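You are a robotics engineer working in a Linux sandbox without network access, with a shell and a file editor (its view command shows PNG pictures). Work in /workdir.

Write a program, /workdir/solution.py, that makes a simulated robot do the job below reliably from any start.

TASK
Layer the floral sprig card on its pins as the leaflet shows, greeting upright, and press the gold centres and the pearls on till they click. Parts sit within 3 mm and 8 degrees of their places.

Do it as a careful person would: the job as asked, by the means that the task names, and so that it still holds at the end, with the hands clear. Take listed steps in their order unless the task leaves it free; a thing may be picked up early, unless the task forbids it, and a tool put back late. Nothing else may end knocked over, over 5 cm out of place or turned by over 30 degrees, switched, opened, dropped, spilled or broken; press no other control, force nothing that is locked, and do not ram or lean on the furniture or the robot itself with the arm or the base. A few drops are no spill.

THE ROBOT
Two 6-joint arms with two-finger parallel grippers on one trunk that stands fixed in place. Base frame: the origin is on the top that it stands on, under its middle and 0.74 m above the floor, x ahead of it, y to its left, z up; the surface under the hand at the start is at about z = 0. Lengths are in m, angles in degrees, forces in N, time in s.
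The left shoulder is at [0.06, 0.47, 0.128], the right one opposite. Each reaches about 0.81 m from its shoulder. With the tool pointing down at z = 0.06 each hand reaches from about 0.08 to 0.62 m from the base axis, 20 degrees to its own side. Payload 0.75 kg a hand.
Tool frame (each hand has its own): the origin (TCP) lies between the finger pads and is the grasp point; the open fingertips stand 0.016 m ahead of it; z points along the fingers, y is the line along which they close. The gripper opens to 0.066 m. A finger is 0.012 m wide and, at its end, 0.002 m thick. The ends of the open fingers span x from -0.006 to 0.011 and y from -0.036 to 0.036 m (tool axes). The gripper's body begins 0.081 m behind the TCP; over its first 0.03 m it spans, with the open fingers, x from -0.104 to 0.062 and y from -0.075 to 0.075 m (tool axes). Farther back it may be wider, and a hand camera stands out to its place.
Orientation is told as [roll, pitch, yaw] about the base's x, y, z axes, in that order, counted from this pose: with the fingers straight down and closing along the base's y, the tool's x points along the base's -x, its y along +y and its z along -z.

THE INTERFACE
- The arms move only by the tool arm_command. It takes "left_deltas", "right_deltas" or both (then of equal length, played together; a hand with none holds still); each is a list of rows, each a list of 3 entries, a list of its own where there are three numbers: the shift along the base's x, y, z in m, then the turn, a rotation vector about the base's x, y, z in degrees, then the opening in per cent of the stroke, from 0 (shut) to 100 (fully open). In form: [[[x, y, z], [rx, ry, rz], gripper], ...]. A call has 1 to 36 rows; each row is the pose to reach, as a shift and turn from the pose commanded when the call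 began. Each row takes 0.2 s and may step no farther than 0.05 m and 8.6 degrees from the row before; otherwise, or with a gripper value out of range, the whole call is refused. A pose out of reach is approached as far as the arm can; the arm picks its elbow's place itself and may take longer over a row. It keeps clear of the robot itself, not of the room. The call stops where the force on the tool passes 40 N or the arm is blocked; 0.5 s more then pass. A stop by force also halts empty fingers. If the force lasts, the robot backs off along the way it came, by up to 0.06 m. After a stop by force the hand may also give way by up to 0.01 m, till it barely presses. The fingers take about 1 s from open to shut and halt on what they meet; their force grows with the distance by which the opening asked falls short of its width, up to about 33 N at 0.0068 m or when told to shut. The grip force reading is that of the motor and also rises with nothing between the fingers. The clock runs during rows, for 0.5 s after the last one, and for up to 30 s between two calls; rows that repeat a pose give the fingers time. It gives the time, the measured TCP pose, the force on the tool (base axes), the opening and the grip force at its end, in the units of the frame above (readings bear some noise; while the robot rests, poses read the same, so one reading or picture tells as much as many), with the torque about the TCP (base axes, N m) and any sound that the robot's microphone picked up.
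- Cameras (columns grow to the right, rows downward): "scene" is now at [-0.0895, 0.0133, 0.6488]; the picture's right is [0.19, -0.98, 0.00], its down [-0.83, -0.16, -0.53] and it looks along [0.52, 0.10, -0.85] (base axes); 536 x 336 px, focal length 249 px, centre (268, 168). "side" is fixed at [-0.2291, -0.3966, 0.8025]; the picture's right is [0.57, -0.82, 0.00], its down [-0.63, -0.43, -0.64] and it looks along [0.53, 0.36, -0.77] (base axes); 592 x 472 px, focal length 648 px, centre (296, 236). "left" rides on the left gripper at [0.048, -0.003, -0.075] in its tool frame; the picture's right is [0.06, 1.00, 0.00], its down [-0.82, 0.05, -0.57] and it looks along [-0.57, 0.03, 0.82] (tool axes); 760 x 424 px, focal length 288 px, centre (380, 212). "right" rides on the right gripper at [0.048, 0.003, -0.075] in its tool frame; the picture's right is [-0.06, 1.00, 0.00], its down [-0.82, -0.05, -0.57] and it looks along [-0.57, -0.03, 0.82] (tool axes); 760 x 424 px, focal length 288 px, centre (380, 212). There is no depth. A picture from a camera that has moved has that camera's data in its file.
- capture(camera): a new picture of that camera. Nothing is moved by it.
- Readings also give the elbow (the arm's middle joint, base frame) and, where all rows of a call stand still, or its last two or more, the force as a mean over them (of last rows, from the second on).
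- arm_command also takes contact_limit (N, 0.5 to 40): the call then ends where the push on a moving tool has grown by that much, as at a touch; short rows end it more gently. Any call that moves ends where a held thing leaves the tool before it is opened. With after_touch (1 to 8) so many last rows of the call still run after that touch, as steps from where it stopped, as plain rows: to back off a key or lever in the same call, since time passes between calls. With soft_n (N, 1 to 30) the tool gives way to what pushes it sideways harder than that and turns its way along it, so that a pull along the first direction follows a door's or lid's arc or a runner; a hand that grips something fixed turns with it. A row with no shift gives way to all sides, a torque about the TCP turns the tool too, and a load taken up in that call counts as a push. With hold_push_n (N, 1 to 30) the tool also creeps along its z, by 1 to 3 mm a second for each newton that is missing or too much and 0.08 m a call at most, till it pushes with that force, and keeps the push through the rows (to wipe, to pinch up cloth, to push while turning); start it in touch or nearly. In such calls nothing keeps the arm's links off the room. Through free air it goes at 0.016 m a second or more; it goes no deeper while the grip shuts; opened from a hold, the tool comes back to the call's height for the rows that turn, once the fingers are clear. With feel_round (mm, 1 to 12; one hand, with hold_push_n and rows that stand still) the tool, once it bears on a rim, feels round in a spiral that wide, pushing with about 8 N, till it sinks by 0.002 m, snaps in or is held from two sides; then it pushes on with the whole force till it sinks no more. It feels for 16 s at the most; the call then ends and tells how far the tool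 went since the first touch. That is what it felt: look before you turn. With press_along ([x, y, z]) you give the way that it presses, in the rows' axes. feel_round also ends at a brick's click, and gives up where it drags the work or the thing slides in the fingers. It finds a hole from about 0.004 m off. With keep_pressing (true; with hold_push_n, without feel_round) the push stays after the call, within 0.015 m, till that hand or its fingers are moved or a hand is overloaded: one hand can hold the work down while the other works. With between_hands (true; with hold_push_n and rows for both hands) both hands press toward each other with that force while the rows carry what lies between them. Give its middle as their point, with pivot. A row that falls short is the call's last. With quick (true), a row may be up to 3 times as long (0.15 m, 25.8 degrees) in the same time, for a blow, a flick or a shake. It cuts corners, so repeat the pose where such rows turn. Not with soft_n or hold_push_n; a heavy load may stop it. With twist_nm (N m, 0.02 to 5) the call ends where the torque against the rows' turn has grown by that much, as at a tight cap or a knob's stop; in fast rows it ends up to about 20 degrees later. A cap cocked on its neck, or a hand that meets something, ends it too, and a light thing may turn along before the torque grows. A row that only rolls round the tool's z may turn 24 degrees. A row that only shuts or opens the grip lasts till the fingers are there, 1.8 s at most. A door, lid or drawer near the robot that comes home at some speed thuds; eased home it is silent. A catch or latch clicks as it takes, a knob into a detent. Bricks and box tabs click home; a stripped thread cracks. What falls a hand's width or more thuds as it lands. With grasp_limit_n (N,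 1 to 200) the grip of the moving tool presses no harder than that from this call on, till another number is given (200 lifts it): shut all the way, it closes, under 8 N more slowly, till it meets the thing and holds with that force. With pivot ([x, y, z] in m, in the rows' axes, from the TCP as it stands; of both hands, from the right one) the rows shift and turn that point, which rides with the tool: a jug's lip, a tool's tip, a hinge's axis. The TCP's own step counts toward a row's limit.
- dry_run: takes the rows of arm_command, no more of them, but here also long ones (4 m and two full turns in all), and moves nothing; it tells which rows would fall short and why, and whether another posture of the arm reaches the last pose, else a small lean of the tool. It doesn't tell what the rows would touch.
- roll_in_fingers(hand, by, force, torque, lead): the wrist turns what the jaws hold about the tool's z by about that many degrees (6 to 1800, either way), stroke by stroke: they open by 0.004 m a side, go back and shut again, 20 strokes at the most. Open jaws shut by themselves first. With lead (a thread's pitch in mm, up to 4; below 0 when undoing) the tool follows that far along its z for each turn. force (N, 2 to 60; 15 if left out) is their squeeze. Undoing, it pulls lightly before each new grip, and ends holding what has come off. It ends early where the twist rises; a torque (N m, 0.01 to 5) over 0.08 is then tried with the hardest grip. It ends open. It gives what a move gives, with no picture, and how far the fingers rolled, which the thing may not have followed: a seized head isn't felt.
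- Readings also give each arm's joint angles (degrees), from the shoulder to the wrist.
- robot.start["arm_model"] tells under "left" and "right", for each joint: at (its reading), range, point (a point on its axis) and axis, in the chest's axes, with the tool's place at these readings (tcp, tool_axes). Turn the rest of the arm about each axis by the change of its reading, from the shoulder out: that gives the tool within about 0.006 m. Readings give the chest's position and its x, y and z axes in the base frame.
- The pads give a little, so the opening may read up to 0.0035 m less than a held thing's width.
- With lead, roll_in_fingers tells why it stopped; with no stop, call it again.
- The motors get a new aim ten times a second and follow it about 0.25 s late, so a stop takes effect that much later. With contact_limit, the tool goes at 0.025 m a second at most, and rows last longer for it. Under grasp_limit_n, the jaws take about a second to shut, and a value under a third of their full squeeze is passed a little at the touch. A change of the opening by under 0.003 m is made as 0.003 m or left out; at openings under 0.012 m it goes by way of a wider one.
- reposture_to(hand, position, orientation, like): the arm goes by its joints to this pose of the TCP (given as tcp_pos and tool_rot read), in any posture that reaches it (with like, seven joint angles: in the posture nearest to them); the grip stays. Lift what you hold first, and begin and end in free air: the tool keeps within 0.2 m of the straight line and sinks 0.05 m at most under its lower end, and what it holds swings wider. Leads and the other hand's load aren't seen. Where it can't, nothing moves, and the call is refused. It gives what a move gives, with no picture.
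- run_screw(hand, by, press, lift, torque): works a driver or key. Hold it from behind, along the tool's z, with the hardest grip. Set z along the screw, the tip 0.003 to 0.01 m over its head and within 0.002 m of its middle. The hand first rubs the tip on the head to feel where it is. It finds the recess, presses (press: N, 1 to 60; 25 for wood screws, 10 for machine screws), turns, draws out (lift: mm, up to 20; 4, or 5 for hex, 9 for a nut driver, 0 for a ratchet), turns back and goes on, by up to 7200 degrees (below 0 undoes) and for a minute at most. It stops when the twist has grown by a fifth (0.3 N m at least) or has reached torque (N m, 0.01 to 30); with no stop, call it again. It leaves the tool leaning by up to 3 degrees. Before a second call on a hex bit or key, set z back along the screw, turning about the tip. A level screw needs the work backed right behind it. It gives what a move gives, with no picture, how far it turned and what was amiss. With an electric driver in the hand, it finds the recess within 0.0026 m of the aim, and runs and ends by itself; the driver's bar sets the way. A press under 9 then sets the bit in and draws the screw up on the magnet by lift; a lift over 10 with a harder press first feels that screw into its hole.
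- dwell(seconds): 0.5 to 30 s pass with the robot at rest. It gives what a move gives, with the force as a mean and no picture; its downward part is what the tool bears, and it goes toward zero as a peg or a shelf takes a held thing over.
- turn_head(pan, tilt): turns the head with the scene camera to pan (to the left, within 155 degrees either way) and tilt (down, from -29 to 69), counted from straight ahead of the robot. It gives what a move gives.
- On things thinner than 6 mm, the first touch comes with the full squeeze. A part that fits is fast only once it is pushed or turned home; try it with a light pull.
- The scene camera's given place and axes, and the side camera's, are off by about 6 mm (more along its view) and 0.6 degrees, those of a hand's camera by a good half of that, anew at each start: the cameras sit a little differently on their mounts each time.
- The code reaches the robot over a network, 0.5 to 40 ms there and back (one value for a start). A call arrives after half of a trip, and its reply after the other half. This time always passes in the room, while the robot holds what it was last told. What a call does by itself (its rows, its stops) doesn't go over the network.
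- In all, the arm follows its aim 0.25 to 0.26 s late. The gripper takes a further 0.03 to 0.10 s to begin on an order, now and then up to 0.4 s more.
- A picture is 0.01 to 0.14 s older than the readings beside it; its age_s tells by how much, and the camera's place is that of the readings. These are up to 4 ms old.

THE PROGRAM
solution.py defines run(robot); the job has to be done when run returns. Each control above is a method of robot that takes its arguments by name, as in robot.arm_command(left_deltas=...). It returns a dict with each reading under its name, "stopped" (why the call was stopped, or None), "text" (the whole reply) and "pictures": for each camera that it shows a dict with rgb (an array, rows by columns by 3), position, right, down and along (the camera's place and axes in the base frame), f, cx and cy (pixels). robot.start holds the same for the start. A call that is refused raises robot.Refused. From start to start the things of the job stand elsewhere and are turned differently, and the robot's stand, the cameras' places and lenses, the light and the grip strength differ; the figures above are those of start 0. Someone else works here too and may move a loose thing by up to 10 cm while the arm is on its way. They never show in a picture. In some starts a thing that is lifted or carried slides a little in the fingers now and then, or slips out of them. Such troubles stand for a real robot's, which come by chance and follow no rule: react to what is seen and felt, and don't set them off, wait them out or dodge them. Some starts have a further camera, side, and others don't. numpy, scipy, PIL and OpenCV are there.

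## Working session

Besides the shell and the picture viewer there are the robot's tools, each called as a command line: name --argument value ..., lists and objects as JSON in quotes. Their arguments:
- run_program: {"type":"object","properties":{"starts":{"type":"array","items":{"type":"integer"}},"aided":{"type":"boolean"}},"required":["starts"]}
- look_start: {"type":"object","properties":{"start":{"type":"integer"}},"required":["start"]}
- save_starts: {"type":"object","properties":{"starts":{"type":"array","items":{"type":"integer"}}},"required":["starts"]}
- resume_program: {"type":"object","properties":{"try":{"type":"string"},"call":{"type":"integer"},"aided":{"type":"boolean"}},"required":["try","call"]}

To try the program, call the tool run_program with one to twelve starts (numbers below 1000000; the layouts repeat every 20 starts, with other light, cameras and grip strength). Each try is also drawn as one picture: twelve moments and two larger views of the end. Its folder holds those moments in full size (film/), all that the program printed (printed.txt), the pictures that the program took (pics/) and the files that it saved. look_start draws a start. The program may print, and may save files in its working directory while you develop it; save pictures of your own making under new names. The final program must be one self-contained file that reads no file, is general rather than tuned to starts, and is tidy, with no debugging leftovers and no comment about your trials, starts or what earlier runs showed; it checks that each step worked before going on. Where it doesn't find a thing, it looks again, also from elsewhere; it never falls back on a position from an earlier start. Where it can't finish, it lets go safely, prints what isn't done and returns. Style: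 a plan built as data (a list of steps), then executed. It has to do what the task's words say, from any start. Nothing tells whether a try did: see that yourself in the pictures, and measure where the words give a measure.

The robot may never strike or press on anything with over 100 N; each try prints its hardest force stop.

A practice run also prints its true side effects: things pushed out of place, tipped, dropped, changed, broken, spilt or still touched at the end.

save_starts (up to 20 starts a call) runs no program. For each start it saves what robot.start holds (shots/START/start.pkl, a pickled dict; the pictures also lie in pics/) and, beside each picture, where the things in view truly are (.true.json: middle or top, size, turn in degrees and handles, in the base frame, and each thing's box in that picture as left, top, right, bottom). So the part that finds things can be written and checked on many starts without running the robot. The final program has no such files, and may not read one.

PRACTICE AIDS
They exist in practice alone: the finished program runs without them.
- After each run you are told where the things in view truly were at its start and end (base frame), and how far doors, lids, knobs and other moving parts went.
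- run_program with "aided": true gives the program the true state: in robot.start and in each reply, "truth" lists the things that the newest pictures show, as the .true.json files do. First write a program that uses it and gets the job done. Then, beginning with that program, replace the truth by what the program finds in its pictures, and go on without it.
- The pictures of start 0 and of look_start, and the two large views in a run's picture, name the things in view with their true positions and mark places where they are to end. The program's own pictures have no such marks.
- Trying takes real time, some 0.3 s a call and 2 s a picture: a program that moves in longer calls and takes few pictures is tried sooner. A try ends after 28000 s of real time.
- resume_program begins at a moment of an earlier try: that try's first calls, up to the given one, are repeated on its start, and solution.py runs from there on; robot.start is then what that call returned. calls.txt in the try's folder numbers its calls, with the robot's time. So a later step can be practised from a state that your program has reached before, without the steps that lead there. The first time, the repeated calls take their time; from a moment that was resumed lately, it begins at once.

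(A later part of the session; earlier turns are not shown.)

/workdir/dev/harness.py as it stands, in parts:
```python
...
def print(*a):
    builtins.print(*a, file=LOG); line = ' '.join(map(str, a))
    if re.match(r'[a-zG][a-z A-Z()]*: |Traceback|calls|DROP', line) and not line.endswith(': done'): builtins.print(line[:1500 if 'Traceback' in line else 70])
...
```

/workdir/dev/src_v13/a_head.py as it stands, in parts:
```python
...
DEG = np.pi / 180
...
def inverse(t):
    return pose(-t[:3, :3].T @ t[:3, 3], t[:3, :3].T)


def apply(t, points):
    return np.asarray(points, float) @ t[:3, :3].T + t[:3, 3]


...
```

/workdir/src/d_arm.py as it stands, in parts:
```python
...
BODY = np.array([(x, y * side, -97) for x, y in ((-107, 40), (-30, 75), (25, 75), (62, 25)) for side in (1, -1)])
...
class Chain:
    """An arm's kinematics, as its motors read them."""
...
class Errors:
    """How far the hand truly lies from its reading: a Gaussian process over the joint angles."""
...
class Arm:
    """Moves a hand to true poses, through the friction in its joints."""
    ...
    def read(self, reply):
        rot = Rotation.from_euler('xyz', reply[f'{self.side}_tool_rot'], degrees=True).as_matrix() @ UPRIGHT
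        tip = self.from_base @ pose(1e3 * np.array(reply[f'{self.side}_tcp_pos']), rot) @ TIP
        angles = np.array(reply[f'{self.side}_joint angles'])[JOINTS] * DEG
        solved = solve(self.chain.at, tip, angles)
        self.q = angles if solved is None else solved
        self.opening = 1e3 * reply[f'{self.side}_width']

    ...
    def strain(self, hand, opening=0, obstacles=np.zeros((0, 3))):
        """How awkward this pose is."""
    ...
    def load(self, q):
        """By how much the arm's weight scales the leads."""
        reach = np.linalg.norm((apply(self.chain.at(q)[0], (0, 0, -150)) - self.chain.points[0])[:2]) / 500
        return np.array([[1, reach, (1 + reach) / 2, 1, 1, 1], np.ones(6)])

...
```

```bash
cd /workdir; cat /tmp/e8.py dev/ent.py; python3 /tmp/e8.py 'runs/067_*' | tail -50; for d in runs/067_*; do echo $d; grep -v "done$" $d/printed.txt | grep -v -E "^(REVIEW|STAGED)" | cut -c1-150; done
```

```text
import sys; sys.path.insert(0,'/workdir/dev')
from ent import *
for pat in sys.argv[1:]:
  rows=list(entries(pat)); print('=====',pat)
  for kind in ('leaves','large (pink|orange)','large yellow','small','centre','pearl'):
    R=[r for r in rows if re.match(kind,r[1])]
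    if not R: continue
    d=np.array([r[2][0][0]*(1 if r[2][0][5]=='r' else [-1,1]) for r in R])
    print(kind,len(R),'bad',sum(r[3]!='ok' for r in R),'first z',np.percentile([r[2][0][1] for r in R],[10,50,90]).round(1),'off mean',d.mean(0).round(2),'sd',d.std(0).round(2),'r pct',np.percentile(np.hypot(*d.T),[50,90,97,100]).round(1))
    for run,name,seq,out in R:
        if out!='ok' and pat==sys.argv[-1]: print('   ',run[:3], run[9:], name[:7], seq[0][5], seq[0][4],' '.join(f'({d[0]:.1f},{d[1]:.1f},{z:.1f}|{g[2]-seq[0][2][2]:.1f})' for d, z, g, *_ in seq[:5]), out[:22])
import re, glob, sys, numpy as np
PINS = {'pink': (-43, 5), 'orange': (2, 21), 'yellow': (46, 8), 'l': (-41, -42), 'r': (41, -42)}
P = np.array(list(PINS.values()))
def entries(pattern):
    for f in sorted(glob.glob(pattern + '/log.txt')):
        name, seq, prev = None, [], None
        for l in open(f):
            m = re.match(r' grasp (.*) (left|right) at', l)
            if m: name = m.group(1)
            m = re.match(r'  look \d+ call (\d+) (.) at .* grip \[(.*?)\] is \[(.*?)\] \[(.*?)\]', l)
            if m and name:
                g, p, r = (np.array(m.group(k).split(), float) for k in (3, 4, 5))
                d = p[:2] - P; d = d[np.argmin(np.hypot(*d.T))]
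                if p[1] < -20: p[2] += 8
                if np.hypot(*d) < 6 and p[2] < 35.6 and not (prev or '').startswith('CHECK'): seq.append((d, p[2], g, r, int(m.group(1)), m.group(2)))
            elif seq and (l.startswith('PLACED') or re.match(r'[a-z ]+( \(.*\))?: ', l)):
                yield f.split('/')[1], name, seq, 'ok' if l.startswith('PLACED') else l.split(': ')[1].strip(); seq = []
            prev = l
if __name__ == '__main__':
    rows = [e for e in entries(sys.argv[1]) if re.match(sys.argv[2], e[1])]
    print(len(rows), sum(r[3] != 'ok' for r in rows))
    for run, name, seq, out in sorted(rows, key=lambda e: np.hypot(*e[2][0][0])):
        print(run[:3], run[9:], name[:7], seq[0][5], ' '.join(f'({d[0]:.1f},{d[1]:.1f},{z:.1f}|{g[2]-seq[0][2][2]:.1f})' for d, z, g, *_ in seq), out[:22] if out != 'ok' else '')
===== runs/067_*
leaves 36 bad 0 first z [30.6 32.4 33.7] off mean [ 0.12 -0.22] sd [0.36 0.23] r pct [0.5 0.6 0.7 0.8]
large (pink|orange) 25 bad 1 first z [30.2 32.  32.7] off mean [-0.09  0.04] sd [0.49 0.3 ] r pct [0.3 1.  1.1 1.2]
    067 416 large o r 268 (-0.8,-0.3,32.5|0.0) it missed its pins
large yellow 13 bad 1 first z [31.4 32.1 32.7] off mean [-0.16  0.06] sd [0.52 0.25] r pct [0.3 0.9 1.2 1.4]
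    067 415 large y r 304 (-0.9,0.4,32.9|0.0) it missed its pins
small 39 bad 3 first z [31.2 32.7 33.9] off mean [ 0.13 -0.05] sd [0.47 0.32] r pct [0.5 0.9 1.3 1.4]
    067 409 small p r 368 (-0.8,-0.2,33.5|0.0) it missed its pins
    067 412 small o r 371 (-0.6,0.6,33.9|0.0) it missed its pins
    067 413 small y r 405 (1.4,-0.2,34.0|0.0) it missed its pins
centre 37 bad 1 first z [30.9 32.7 33.8] off mean [ 0.12 -0.11] sd [0.36 0.18] r pct [0.4 0.7 0.8 1. ]
    067 413 centre  l 722 (1.0,0.1,33.6|0.0) it missed its pins
pearl 29 bad 5 first z [31.4 33.2 34.6] off mean [-0.06 -0.08] sd [0.46 0.3 ] r pct [0.3 0.9 1.3 1.4]
    067 411 pearl 1 l 726 (0.5,-0.7,33.8|0.0) it missed its pins
    067 416 pearl 1 l 915 (0.7,-0.3,34.6|0.0) it missed its pins
    067 416 pearl 1 l 937 (1.4,0.3,35.1|0.0) it missed its pins
    067 416 pearl 1 l 959 (0.7,1.0,35.2|0.0) (1.2,1.2,35.0|0.2) it missed its pins
    067 417 pearl 2 l 804 (-0.9,-0.2,32.4|0.0) it missed its pins
runs/067_start406
staging:  the right arm was stopped: stopped in row 2 (right hand): th
review of leaves (pink pin): the fingers missed it, or tipped it
after {'lep': 0.0, 'leo': 3.0, 'ley': -0.6, 'lap': 3.0, 'lao': 4.0, 'lay': 4.0, 'smp': 3.0, 'smo': 4.0, 'smy': 5.0}
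calls 842 pics 190 real 2201 cpu 52
runs/067_start409
small pink (pink pin): it missed its pins
small orange (orange pin): it has slid in the fingers
small orange (orange pin): it has to be taken anew
review of leaves (orange pin): the left arm was stopped: stopped in ro
after {'lep': 0.0, 'leo': 1.0, 'ley': -0.6, 'lap': 1.0, 'lao': 0.0, 'lay': 1.0, 'smp': -3.0, 'smo': 0.0, 'smy': 5.0}
pearl (left pin): it is not where it was
calls 973 pics 217 real 2480 cpu 75
runs/067_start410
review of leaves (pink pin): the fingers missed it, or tipped it
review of leaves (yellow pin): the right arm was stopped: stopped in r
after {'lep': 3.0, 'leo': -2.0, 'ley': 3.4, 'lap': 0.0, 'lao': -2.0, 'lay': 3.0, 'smp': 0.0, 'smo': -3.0, 'smy': 5.0}
calls 852 pics 192 real 2451 cpu 57
runs/067_start411
staging:  the right arm was stopped: stopped in row 2 (right hand): th
after {'lep': 0.0, 'leo': -5.0, 'ley': -0.6, 'lap': 1.0, 'lao': 0.0, 'lay': -1.0, 'smp': 1.0, 'smo': 0.0, 'smy': -4.0}
pearl (left pin): it missed its pins
calls 832 pics 191 real 2195 cpu 51
runs/067_start412
small orange (orange pin): it missed its pins
staging:  the left arm was stopped: stopped in row 2 (left hand): the 
staging:  the fingers missed it, or tipped it
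review of leaves (pink pin): the left arm was stopped: stopped in row 
review of leaves (yellow pin): the right arm was stopped: stopped in r
after {'lep': -2.0, 'leo': -2.0, 'ley': 1.4, 'lap': 7.0, 'lao': -2.0, 'lay': -4.0, 'smp': 4.0, 'smo': -2.0, 'smy': -5.0}
calls 817 pics 189 real 1963 cpu 54
runs/067_start413
small yellow (yellow pin): it missed its pins
after {'lep': 2.0, 'leo': -1.0, 'ley': -2.6, 'lap': 2.0, 'lao': 0.0, 'lay': -1.0, 'smp': 2.0, 'smo': 0.0, 'smy': 0.0}
centre (yellow pin): it missed its pins
calls 866 pics 200 real 2030 cpu 57
runs/067_start414
after {'lep': 1.0, 'leo': -4.0, 'ley': 0.4, 'lap': 1.0, 'lao': 1.0, 'lay': 1.0, 'smp': 2.0, 'smo': -1.0, 'smy': 3.0}
centre (pink pin): it is not where it was
calls 838 pics 193 real 2092 cpu 62
runs/067_start415
large yellow (yellow pin): it missed its pins
staging:  the left arm was stopped: stopped in row 2 (left hand): the 
staging:  the left arm was stopped: stopped in row 2 (left hand): the 
staging:  the fingers missed it, or tipped it
after {'lep': 1.0, 'leo': -7.0, 'ley': 2.4, 'lap': 2.0, 'lao': -4.0, 'lay': 1.0, 'smp': 0.0, 'smo': -6.0, 'smy': 2.0}
pearl (left pin): it missed its pins
calls 822 pics 185 real 1869 cpu 56
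runs/067_start416
large orange (orange pin): it missed its pins
staging:  the left arm was stopped: stopped in row 2 (left hand): the 
staging:  the right arm was stopped: stopped in row 2 (right hand): th
staging:  the fingers missed it, or tipped it
review of leaves (pink pin): the left arm was stopped: stopped in row 
after {'lep': 4.0, 'leo': -1.0, 'ley': 1.4, 'lap': 1.0, 'lao': -2.0, 'lay': -4.0, 'smp': 2.0, 'smo': -6.0, 'smy': -1.0}
pearl (right pin): the left arm was stopped: out of reach
pearl (right pin): the left arm was stopped: out of reach
pearl (right pin): the left arm was stopped: out of reach
pearl (right pin): it has to be taken anew
pearl (right pin): it is not where it was
pearl (right pin): it missed its pins
pearl (right pin): it missed its pins
pearl (right pin): it missed its pins
pearl (right pin): it has to be taken anew
calls 1039 pics 234 real 2550 cpu 99
runs/067_start417
staging:  the left arm was stopped: stopped in row 2 (left hand): the 
staging:  the fingers missed it, or tipped it
staging:  the right arm was stopped: stopped in row 2 (right hand): th
after {'lep': 2.0, 'leo': 0.0, 'ley': -5.6, 'lap': 1.0, 'lao': -2.0, 'lay': -3.0, 'smp': 1.0, 'smo': -2.0, 'smy': -1.0}
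centre (pink pin): it missed its pins
pearl (left pin): something is in the way
pearl (left pin): it missed its pins
pearl (left pin): it has to be taken anew
calls 913 pics 199 real 2202 cpu 62
runs/067_start418
review of leaves (yellow pin): the right arm was stopped: stopped in r
after {'lep': -4.0, 'leo': 0.0, 'ley': -1.6, 'lap': 0.0, 'lao': 0.0, 'lay': 3.0, 'smp': -2.0, 'smo': -1.0, 'smy': 1.0}
calls 846 pics 190 real 2142 cpu 53
runs/067_start419
after {'lep': 4.0, 'leo': 3.0, 'ley': -1.6, 'lap': 2.0, 'lao': 1.0, 'lay': 1.0, 'smp': -1.0, 'smo': -1.0, 'smy': 0.0}
calls 847 pics 193 real 2100 cpu 57
```

```bash
cd /workdir; cat dev/harness.py | head -150; cat dev/all.py; grep -n "def lose" -A12 src/b_shapes.py src/c_vision.py
```

```text
# ---- dev harness
import pickle, time, os
np.set_printoptions(precision=2, suppress=True, linewidth=220, legacy='1.25')
VERBOSE = True
def tilt(t): return np.arccos(np.clip(t[2, 2], -1, 1))
import builtins, re
LOG = open('log.txt', 'w', buffering=1)
def print(*a):
    builtins.print(*a, file=LOG); line = ' '.join(map(str, a))
    if re.match(r'[a-zG][a-z A-Z()]*: |Traceback|calls|DROP', line) and not line.endswith(': done'): builtins.print(line[:1500 if 'Traceback' in line else 70])
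class Rec:
    def __init__(s, robot): s.r = robot; s.start = robot.start; s.Refused = robot.Refused; s.n = 0; s.npic = 0; s.looks = []; s.truth = None; s.moves = []; s.wr = []
    def __getattr__(s, k):
        if k.startswith('__'): raise AttributeError(k)
        f = getattr(s.r, k)
        def g(**kw):
            out = f(**kw); s.n += 1
            if k == 'capture': s.pic = out['pictures'][kw['camera']]; s.truth = out.get('truth'); s.npic += 1
            else:
                s.last = out
                extra = [l for l in out['text'].split('\n') if not l.startswith(('left_', 'right_', 'chest', 'head', 'clock', 'stops so far', 'right joints', 'left joints'))]
                if extra: print('   call', s.n, extra)
            return out
        return g
def ringdump(b): return b.ring and ((b.ring.shape.points, b.ring.shape.ways), b.ring.pose, b.ring.doubt)
_look = Bench.look
def look(b, arm, *a, **k):
    r = b.robot
    st = dict(side=arm.side, hand=arm.hand, doubt=arm.doubt(), mount=arm.mount, grey=arm.grey, opening=arm.opening, held=arm.held and arm.held.name, squash=arm.squash, grip=arm.grip, grip_doubt=arm.grip_doubt,
              things={n: (t.pose, t.doubt, t.placed, t.slack) for n, t in b.things.items()}, rough=[t.name for t in b.rough], q=arm.q, other={s: (o.hand, o.held and o.held.name, o.grip, o.opening) for s, o in b.arms.items()})
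    st['ring'] = ringdump(b)
    v = _look(b, arm, *a, **k)
    st.update(call=r.n, pic={**r.pic, 'rgb': cv2.imencode('.png', r.pic['rgb'])[1]}, truth=r.truth, after=arm.hand, grip_after=arm.grip, things_after={n: t.pose for n, t in b.things.items()}); r.looks.append(st)
    e = difference(arm.hand, st['hand']); st['other_after'] = {s: (o.hand, o.held and o.held.name, o.grip, o.opening) for s, o in b.arms.items()}; h = a[0] if a else arm
    if VERBOSE: print(f'  look {len(r.looks)-1} call {r.n} {arm.side[0]} at', arm.hand[:3, 3].round(), 'innov', e[:3], 'hits', sum(m.hits for m in v.matches.values()), '/', sum(m.shown for m in v.matches.values()),
        *(('grip', h.grip[:3, 3], 'is', (h.hand @ h.grip)[:3, 3], Rotation.from_matrix((h.hand @ h.grip)[:3, :3]).as_euler('xyz', degrees=True).round(1), v.matches[h.held].hits, v.matches[h.held].shown) if h.held and h.held in v.matches else ()))
    return v
Bench.look = look
_read = Arm.read
def read(a, reply):
    _read(a, reply); a.pinch = reply[f'{a.side}_finger_force']; a.force = a.from_base[:3, :3] @ reply[f'{a.side}_contact_force']
Arm.read = read
_send = Arm.send
def send(a, orders, *x, **k):
    q0 = a.q; o0 = a.order; out = _send(a, orders, *x, **k)
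    a.robot.moves.append((a.robot.n, a.side, len(orders), q0, o0, a.q, a.order, a.leads.mean(0), a.hand, a.force, a.opening)); return out
Arm.send = send
_settle = Arm.settle
def settle(a, goal, tol, *x, **k):
    n = len(a.robot.moves); pt = np.array(k.get('point', x[0] if x else (0, 0, 0)), float); e0 = apply(goal, pt) - apply(a.hand, pt); ok = _settle(a, goal, tol, *x, **k)
    E = np.array([e0] + [apply(goal, pt) - apply(m[8], pt) for m in a.robot.moves[n:]])
    if VERBOSE: print('  settle', ok, 'xy', np.hypot(E[:, 0], E[:, 1]).round(1), 'z', E[:, 2].round(1), 'rot', (difference(goal, a.hand)[3:] / DEG).round(1), 'F', a.force.round())
    return ok
Arm.settle = settle
STATE = dict(k=0, step=None, b=None)
def checkpoint(b):
    r = b.robot; st = STATE['step']
    open(f'ck_{r.n}.pkl', 'wb').write(pickle.dumps(dict(dump(b), k=STATE['k'], thing=st and st.thing and st.thing.name, misses=st and st.misses, base=getattr(b, 'true_base', None))))
    print('CHECKPOINT', r.n, 'step', STATE['k'], 'clock', r.last.get('clock'))
def dump(b):
    return dict(ring=ringdump(b), bench={k: v for k, v in vars(b).items() if isinstance(v, (np.ndarray, int, float, str))}, things={n: {k: v for k, v in vars(t).items() if k != 'shape'} for n, t in b.things.items()}, rough=[t.name for t in b.rough],
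        arms={s: {**{k: v for k, v in vars(a).items() if k not in ('robot', 'chain', 'errors', 'held')}, 'held': a.held and a.held.name, 'errors': vars(a.errors), 'chain': vars(a.chain)} for s, a in b.arms.items()})
def restore(r, path):
    d = pickle.load(open(path, 'rb')); b = Bench.__new__(Bench); vars(b).update(d['bench']); b.robot = r; b.things = kit(); b.card, b.mat, b.panel = b.things['card'], b.things['mat'], b.things['panel']
    for n, t in d['things'].items():
        if n in b.things: vars(b.things[n]).update({k: v for k, v in t.items() if k not in ('name', 'colour', 'rest')})
    b.ring = d.get('ring') and Thing('ring', 'ink', Ink(*d['ring'][0]), PANEL_TOP, *d['ring'][1:], placed=True)
    b.rough = {b.things[n] for n in d['rough']}; b.arms = {}
    for s, x in d['arms'].items():
        a = b.arms[s] = Arm.__new__(Arm); a.adrift = True; vars(a).update(x); a.robot = r; a.held = x['held'] and b.things[x['held']]
        a.errors = Errors(); vars(a.errors).update(x['errors']); a.chain = Chain.__new__(Chain); vars(a.chain).update(x['chain'])
    return b, d
def tr(b, name):
    r = b.robot; out = []
    if getattr(b, 'true_base', None) is None: return out
    name = {'leaves': 'leaf', 'centre': 'gold'}.get(name, name)
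    for t in r.truth or []:
        if name in t['name']: out.append((apply(b.true_base, 1e3 * np.array(t['centre'])).round(1).tolist(), round(t['yaw'] + 90, 1), t['tilt'], t['foot_top_z']))
    return out
_carry_out = carry_out
def carry_out(b, step):
    STATE.update(step=step, b=b); r = b.robot
    if getattr(b, 'true_base', None) is None and r.start.get('truth') and STATE['k'] == 0:
        p = [t for t in r.start['truth'] if t['name'] == 'inked panel'][0]['centre']; b.true_base = pose((1e3*p[1]-230, -(1e3*p[0]+10), 0), turn(z=90*DEG))
    if STATE['k'] == 0: print('map', {n: None if t.pose is None else t.pose[:2, 3].round().tolist() for n, t in b.things.items()}, 'rough', [t.name for t in b.rough])
    checkpoint(b); _carry_out(b, step); t = step.thing
    print('PLACED', t.name, (difference(t.pose, step.target(t))[:3]).round(1), round(wrapped(heading(t.pose) - step.angle * DEG, t.shape.period) / DEG, 1), 'truth', tr(b, step.part)); STATE['k'] += 1; STATE['step'] = None
_regroup = regroup
def regroup(b, arm):
    if arm.side == 'left': print('  TROUBLE truth', tr(b, STATE['step'].part)); checkpoint(b)
    _regroup(b, arm)
    if arm.side == 'right': checkpoint(b)
_choose_grasp = choose_grasp
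def choose_grasp(b, s, t):
    out = _choose_grasp(b, s, t); print(' grasp', t.name, out[0].side, 'at', t.pose[:3, 3].round(1), 'yaw', round(heading(t.pose @ out[1] @ pose(rot=np.diag([1, -1, -1]))) / DEG), 'lean', round(180 - tilt(out[1]) / DEG), 'width', round(out[2], 1)); return out
_squeeze = Arm.squeeze
def squeeze(a, *x): _squeeze(a, *x); print('  squeezed', x, 'opening', round(a.opening, 1), 'pinch', a.pinch)
Arm.squeeze = squeeze
_push = Arm.push
def push(a, start, force):
    try: _push(a, start, force)
    finally: print('  push', force, a.hand[:3, 3], (difference(a.hand, a.truly(start)[0])[3:] / DEG).round(1), a.force, a.clicked)
Arm.push = push
_examine = Bench.examine
def examine(b, v, t, radius):
    p = t.pose; ok = _examine(b, v, t, radius)
    print('   examine', t.name, ok, v.matches[t].hits, v.matches[t].shown, 'moved', (t.pose - p)[:3, 3].round(1), 'to', t.pose[:3, 3].round(1), Rotation.from_matrix(t.pose[:3, :3]).as_euler('xyz', degrees=True).round(1)); return ok
Bench.examine = examine
_locate = Bench.locate
def locate(b, t, place):
    t0 = time.process_time(); ok = _locate(b, t, place)
    print('   locate', t.name, np.round(place), ok, *((t.pose[:3, 3].round(1), 'up', t.pose[:3, 2].round(2), 'yaw', round(heading(t.pose) / DEG), t.slack) if ok else ()), 'truth', tr(b, STATE['step'].part), 'cpu', round(time.process_time() - t0)); b.robot.looks[-1]['locate'] = (t.name, place)
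    return ok
Bench.locate = locate
real_run = run
def resume(r, run_name, call):
    b, d = restore(r, f'/workdir/runs/{run_name}/ck_{call}.pkl'); r.n = call; r.last = r.start; STATE['k'] = d['k']
    steps = [replace(s) for s in PLAN[d['k']:]]; steps[0].thing = d['thing'] and b.things[d['thing']]; steps[0].misses = d.get('misses') or 0; STATE['step'] = steps[0]
    return b, steps
def go_on(b, steps):
    try:
        for s in steps: carry_out(b, s)
    finally: leave(b)
def run(robot):
    r = Rec(robot); t0 = time.time()
    try: main(r)
    except Exception:
        import traceback; print(traceback.format_exc()[-1500:])
    finally:
        pickle.dump((r.looks, r.moves), open('data.pkl', 'wb')); print('calls', r.n, 'pics', r.npic, 'real', round(time.time() - t0), 'cpu', round(time.process_time()))
def main(r): real_run(r)
src/b_shapes.py:205:    def lose(self, place):
src/b_shapes.py-206-        """Notes that it is no longer known where it lies, but that it may be near that place."""
src/b_shapes.py-207-        self.pose, self.placed = None, False
src/b_shapes.py-208-        self.note_place(place)
src/b_shapes.py-209-
src/b_shapes.py-210-    def footprint(self):
src/b_shapes.py-211-        """Points all over the area under it."""
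src/b_shapes.py-212-        return apply(self.pose, np.vstack([self.shape.points[::3] * [share, share, 0] for share in (0.25, 0.5, 0.75, 1)]))
src/b_shapes.py-213-
src/b_shapes.py-214-
src/b_shapes.py-215-def kit():
src/b_shapes.py-216-    leaves, centre, pearl = leaf_shape(), cap_shape(6.25, 14, 4.9), cap_shape(5.9, 11.7, 4.8)
src/b_shapes.py-217-    things = [
```

```bash
cd /workdir; cat > /tmp/t416.py <<'EOF'
import sys,pickle; sys.path.insert(0,'/workdir')
import numpy as np
src=''.join(open(f'/workdir/src/{f}').read() for f in sorted(__import__('os').listdir('/workdir/src')) if f.endswith('.py'))
exec(src)
np.set_printoptions(precision=1,suppress=True,linewidth=200)
for n in (841,844,849,915,937,961):
    d=pickle.load(open(f'/workdir/runs/067_start416/ck_{n}.pkl','rb'))
    x=d['arms']['left']; a=Arm.__new__(Arm); vars(a).update(x); a.errors=Errors(); vars(a.errors).update(x['errors']); a.chain=Chain.__new__(Chain); vars(a.chain).update(x['chain'])
    h=a.hand; body=apply(inverse(a.from_base),apply(h,BODY)); 
    print(n,'q',a.q/DEG,'hand base',apply(inverse(a.from_base),h[:3,3]),'z axis',(inverse(a.from_base)[:3,:3]@h[:3,2]).round(2),'x axis',(inverse(a.from_base)[:3,:3]@h[:3,0]).round(2),'to_mast',np.maximum(body[:,0],abs(body[:,1])-40).min().round(), 'strain',round(a.strain(h),1))
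    print('   wrist', apply(inverse(a.from_base),apply(h,(0,0,-216))), 'shoulder', apply(inverse(a.from_base),a.chain.points[0]), body[np.argmin(np.maximum(body[:,0],abs(body[:,1])-40))])
EOF
python3 /tmp/t416.py; grep -h "meet the robot" runs/*/log.txt | wc -l; grep -l "meet the robot" runs/*/log.txt
```

```text
841 q [ 87.9  34.4  74.6 -23.9  66.5 -89.8] hand base [171.9 -65.1  46.2] z axis [ 0.4 -0.1 -0.9] x axis [ 0.9 -0.2  0.4] to_mast 40.0 strain 0.4
   wrist [ 86.9 -49.7 244.2] shoulder [ 59.7 469.9  79.8] [ 30.1 -79.9  92.3]
844 q [ 88.3  35.5  72.3 -23.8  69.  -90.5] hand base [171.2 -66.6  49. ] z axis [ 0.4 -0.1 -0.9] x axis [ 0.9 -0.2  0.4] to_mast 43.0 strain 0.3
   wrist [ 86.3 -55.1 247.2] shoulder [ 59.7 469.9  79.8] [ 29.5 -82.9  94.9]
849 q [ 88.   36.6  72.7 -23.1  67.7 -89.3] hand base [170.5 -66.5  35.3] z axis [ 0.4 -0.1 -0.9] x axis [ 0.9 -0.1  0.4] to_mast 42.0 strain 0.3
   wrist [ 88.5 -56.4 234.9] shoulder [ 59.7 469.9  79.8] [42.4 -6.3 84.6]
915 q [78.2 40.3 63.8  1.1 74.4 70.7] hand base [171.9 -67.2  29. ] z axis [-0. -0. -1.] x axis [-1.   0.2  0. ] to_mast 107.0 strain 0.3
   wrist [173.6 -64.4 245. ] shoulder [ 59.7 469.9  79.8] [107.  -78.7 126.7]
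937 q [  78.9   38.7   66.6    0.9   71.7 -108. ] hand base [172.6 -68.   29.5] z axis [ 0. -0. -1.] x axis [ 1.  -0.2  0. ] to_mast 59.0 strain 0.4
   wrist [170.6 -61.5 245.4] shoulder [ 59.7 469.9  79.8] [ 59.2 -84.9 126. ]
961 q [78.7 41.  62.2  0.5 75.2 -8. ] hand base [173.4 -67.7  29.9] z axis [ 0. -0. -1.] x axis [ 0.  1. -0.] to_mast 98.0 strain 0.0
   wrist [173.1 -67.1 245.9] shoulder [ 59.7 469.9  79.8] [ 98.1 -97.  126.9]
6
runs/038_start49/log.txt
runs/067_start416/log.txt
```

```bash
cd /workdir; grep -B3 "meet the robot" runs/038_start49/log.txt | cut -c1-220 | head -20; cat > /tmp/twr.py <<'EOF'
import sys,pickle,glob; sys.path.insert(0,'/workdir')
import numpy as np
src=''.join(open(f'/workdir/src/{f}').read() for f in sorted(__import__('os').listdir('/workdir/src')) if f.endswith('.py'))
exec(src)
np.set_printoptions(precision=0,suppress=True,linewidth=200)
for run in sorted(glob.glob('/workdir/runs/067_*')):
    looks,moves=pickle.load(open(run+'/data.pkl','rb'))
    ck=sorted(glob.glob(run+'/ck_*.pkl'))[0]; fb=pickle.load(open(ck,'rb'))['arms']['left']['from_base']
    rows=[]
    for m in moves[10:]:
        h=inverse(fb)@m[8]; w=apply(h,(0,0,-216)); rows.append((max(w[0],abs(w[1])-40),m[0],m[1],w, apply(h,(0,0,0))))
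    rows.sort(key=lambda r:r[0])
    print(run[-3:], [(round(r[0]),r[1],r[2][0],r[3].round().tolist()) for r in rows[:1]+rows[5:6]+rows[20:21]])
EOF
python3 /tmp/twr.py
```

```text
  squeezed (20, 5.300000000000001) opening 10.9 pinch 20.3
  settle True xy [0.  1.4 1.6] z [8.  3.6 0.9] rot [-0.1  0.   0. ] F [-9.  4. -5.]
  look 153 call 637 r at [ 52. 101.  38.] innov [-0.18 -0.04 -0.15] hits 345 / 441 grip [0.23 0.06 2.21] is [ 52.51 100.73  36.06] [ 0.7 -0.6 -2.8] 22 35
   call 638 ["right hand out of reach, approached as far as the arm can: row 25 (row 25: the arm would meet the robot's body; short by 0.01 m and 0.0 degrees)"]
  look 154 call 639 r at [ 40. -41.  49.] innov [0.15 0.33 0.03] hits 669 / 726 grip [0.18 0.02 2.18] is [ 40.23 -41.01  46.83] [ -1.   -0.3 100.4] 33 34
   call 641 ["right hand out of reach, approached as far as the arm can: row 2 (row 2: the arm would meet the robot's body; short by 0.009 m and 2.0 degrees)"]
   call 643 ["right hand out of reach, approached as far as the arm can: row 2 (row 2: the arm would meet the robot's body; short by 0.008 m and 2.0 degrees)"]
406 [(168, 793, 'r', [168.0, 25.0, 276.0]), (171, 788, 'r', [171.0, 27.0, 250.0]), (175, 780, 'r', [175.0, 23.0, 272.0])]
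409 [(110, 945, 'r', [110.0, -52.0, 255.0]), (110, 952, 'r', [110.0, -51.0, 251.0]), (111, 860, 'r', [111.0, -5.0, 248.0])]
410 [(170, 824, 'r', [170.0, -52.0, 252.0]), (170, 827, 'r', [170.0, -51.0, 247.0]), (211, 802, 'l', [211.0, 23.0, 249.0])]
411 [(161, 766, 'l', [161.0, 30.0, 260.0]), (161, 764, 'l', [161.0, 30.0, 261.0]), (162, 816, 'r', [162.0, -53.0, 239.0])]
412 [(156, 802, 'r', [156.0, -60.0, 247.0]), (156, 804, 'r', [156.0, -59.0, 273.0]), (158, 770, 'l', [158.0, 19.0, 259.0])]
413 [(168, 800, 'r', [168.0, 39.0, 248.0]), (168, 805, 'r', [168.0, 40.0, 244.0]), (169, 777, 'r', [169.0, -20.0, 237.0])]
414 [(160, 799, 'r', [160.0, 28.0, 254.0]), (161, 739, 'r', [161.0, -39.0, 244.0]), (162, 795, 'r', [162.0, 28.0, 251.0])]
415 [(206, 334, 'l', [206.0, -42.0, 264.0]), (207, 338, 'l', [207.0, -43.0, 230.0]), (214, 139, 'r', [214.0, 64.0, 239.0])]
416 [(84, 871, 'l', [84.0, 69.0, 253.0]), (150, 884, 'l', [150.0, 130.0, 295.0]), (163, 862, 'l', [163.0, 15.0, 242.0])]
417 [(154, 795, 'l', [154.0, 47.0, 254.0]), (155, 807, 'l', [155.0, 47.0, 252.0]), (156, 784, 'l', [156.0, 37.0, 255.0])]
418 [(161, 815, 'r', [161.0, -50.0, 256.0]), (162, 823, 'r', [162.0, -49.0, 251.0]), (164, 830, 'r', [164.0, -47.0, 243.0])]
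419 [(160, 826, 'r', [160.0, -44.0, 250.0]), (160, 820, 'r', [160.0, -44.0, 249.0]), (162, 307, 'r', [162.0, -144.0, 240.0])]
```

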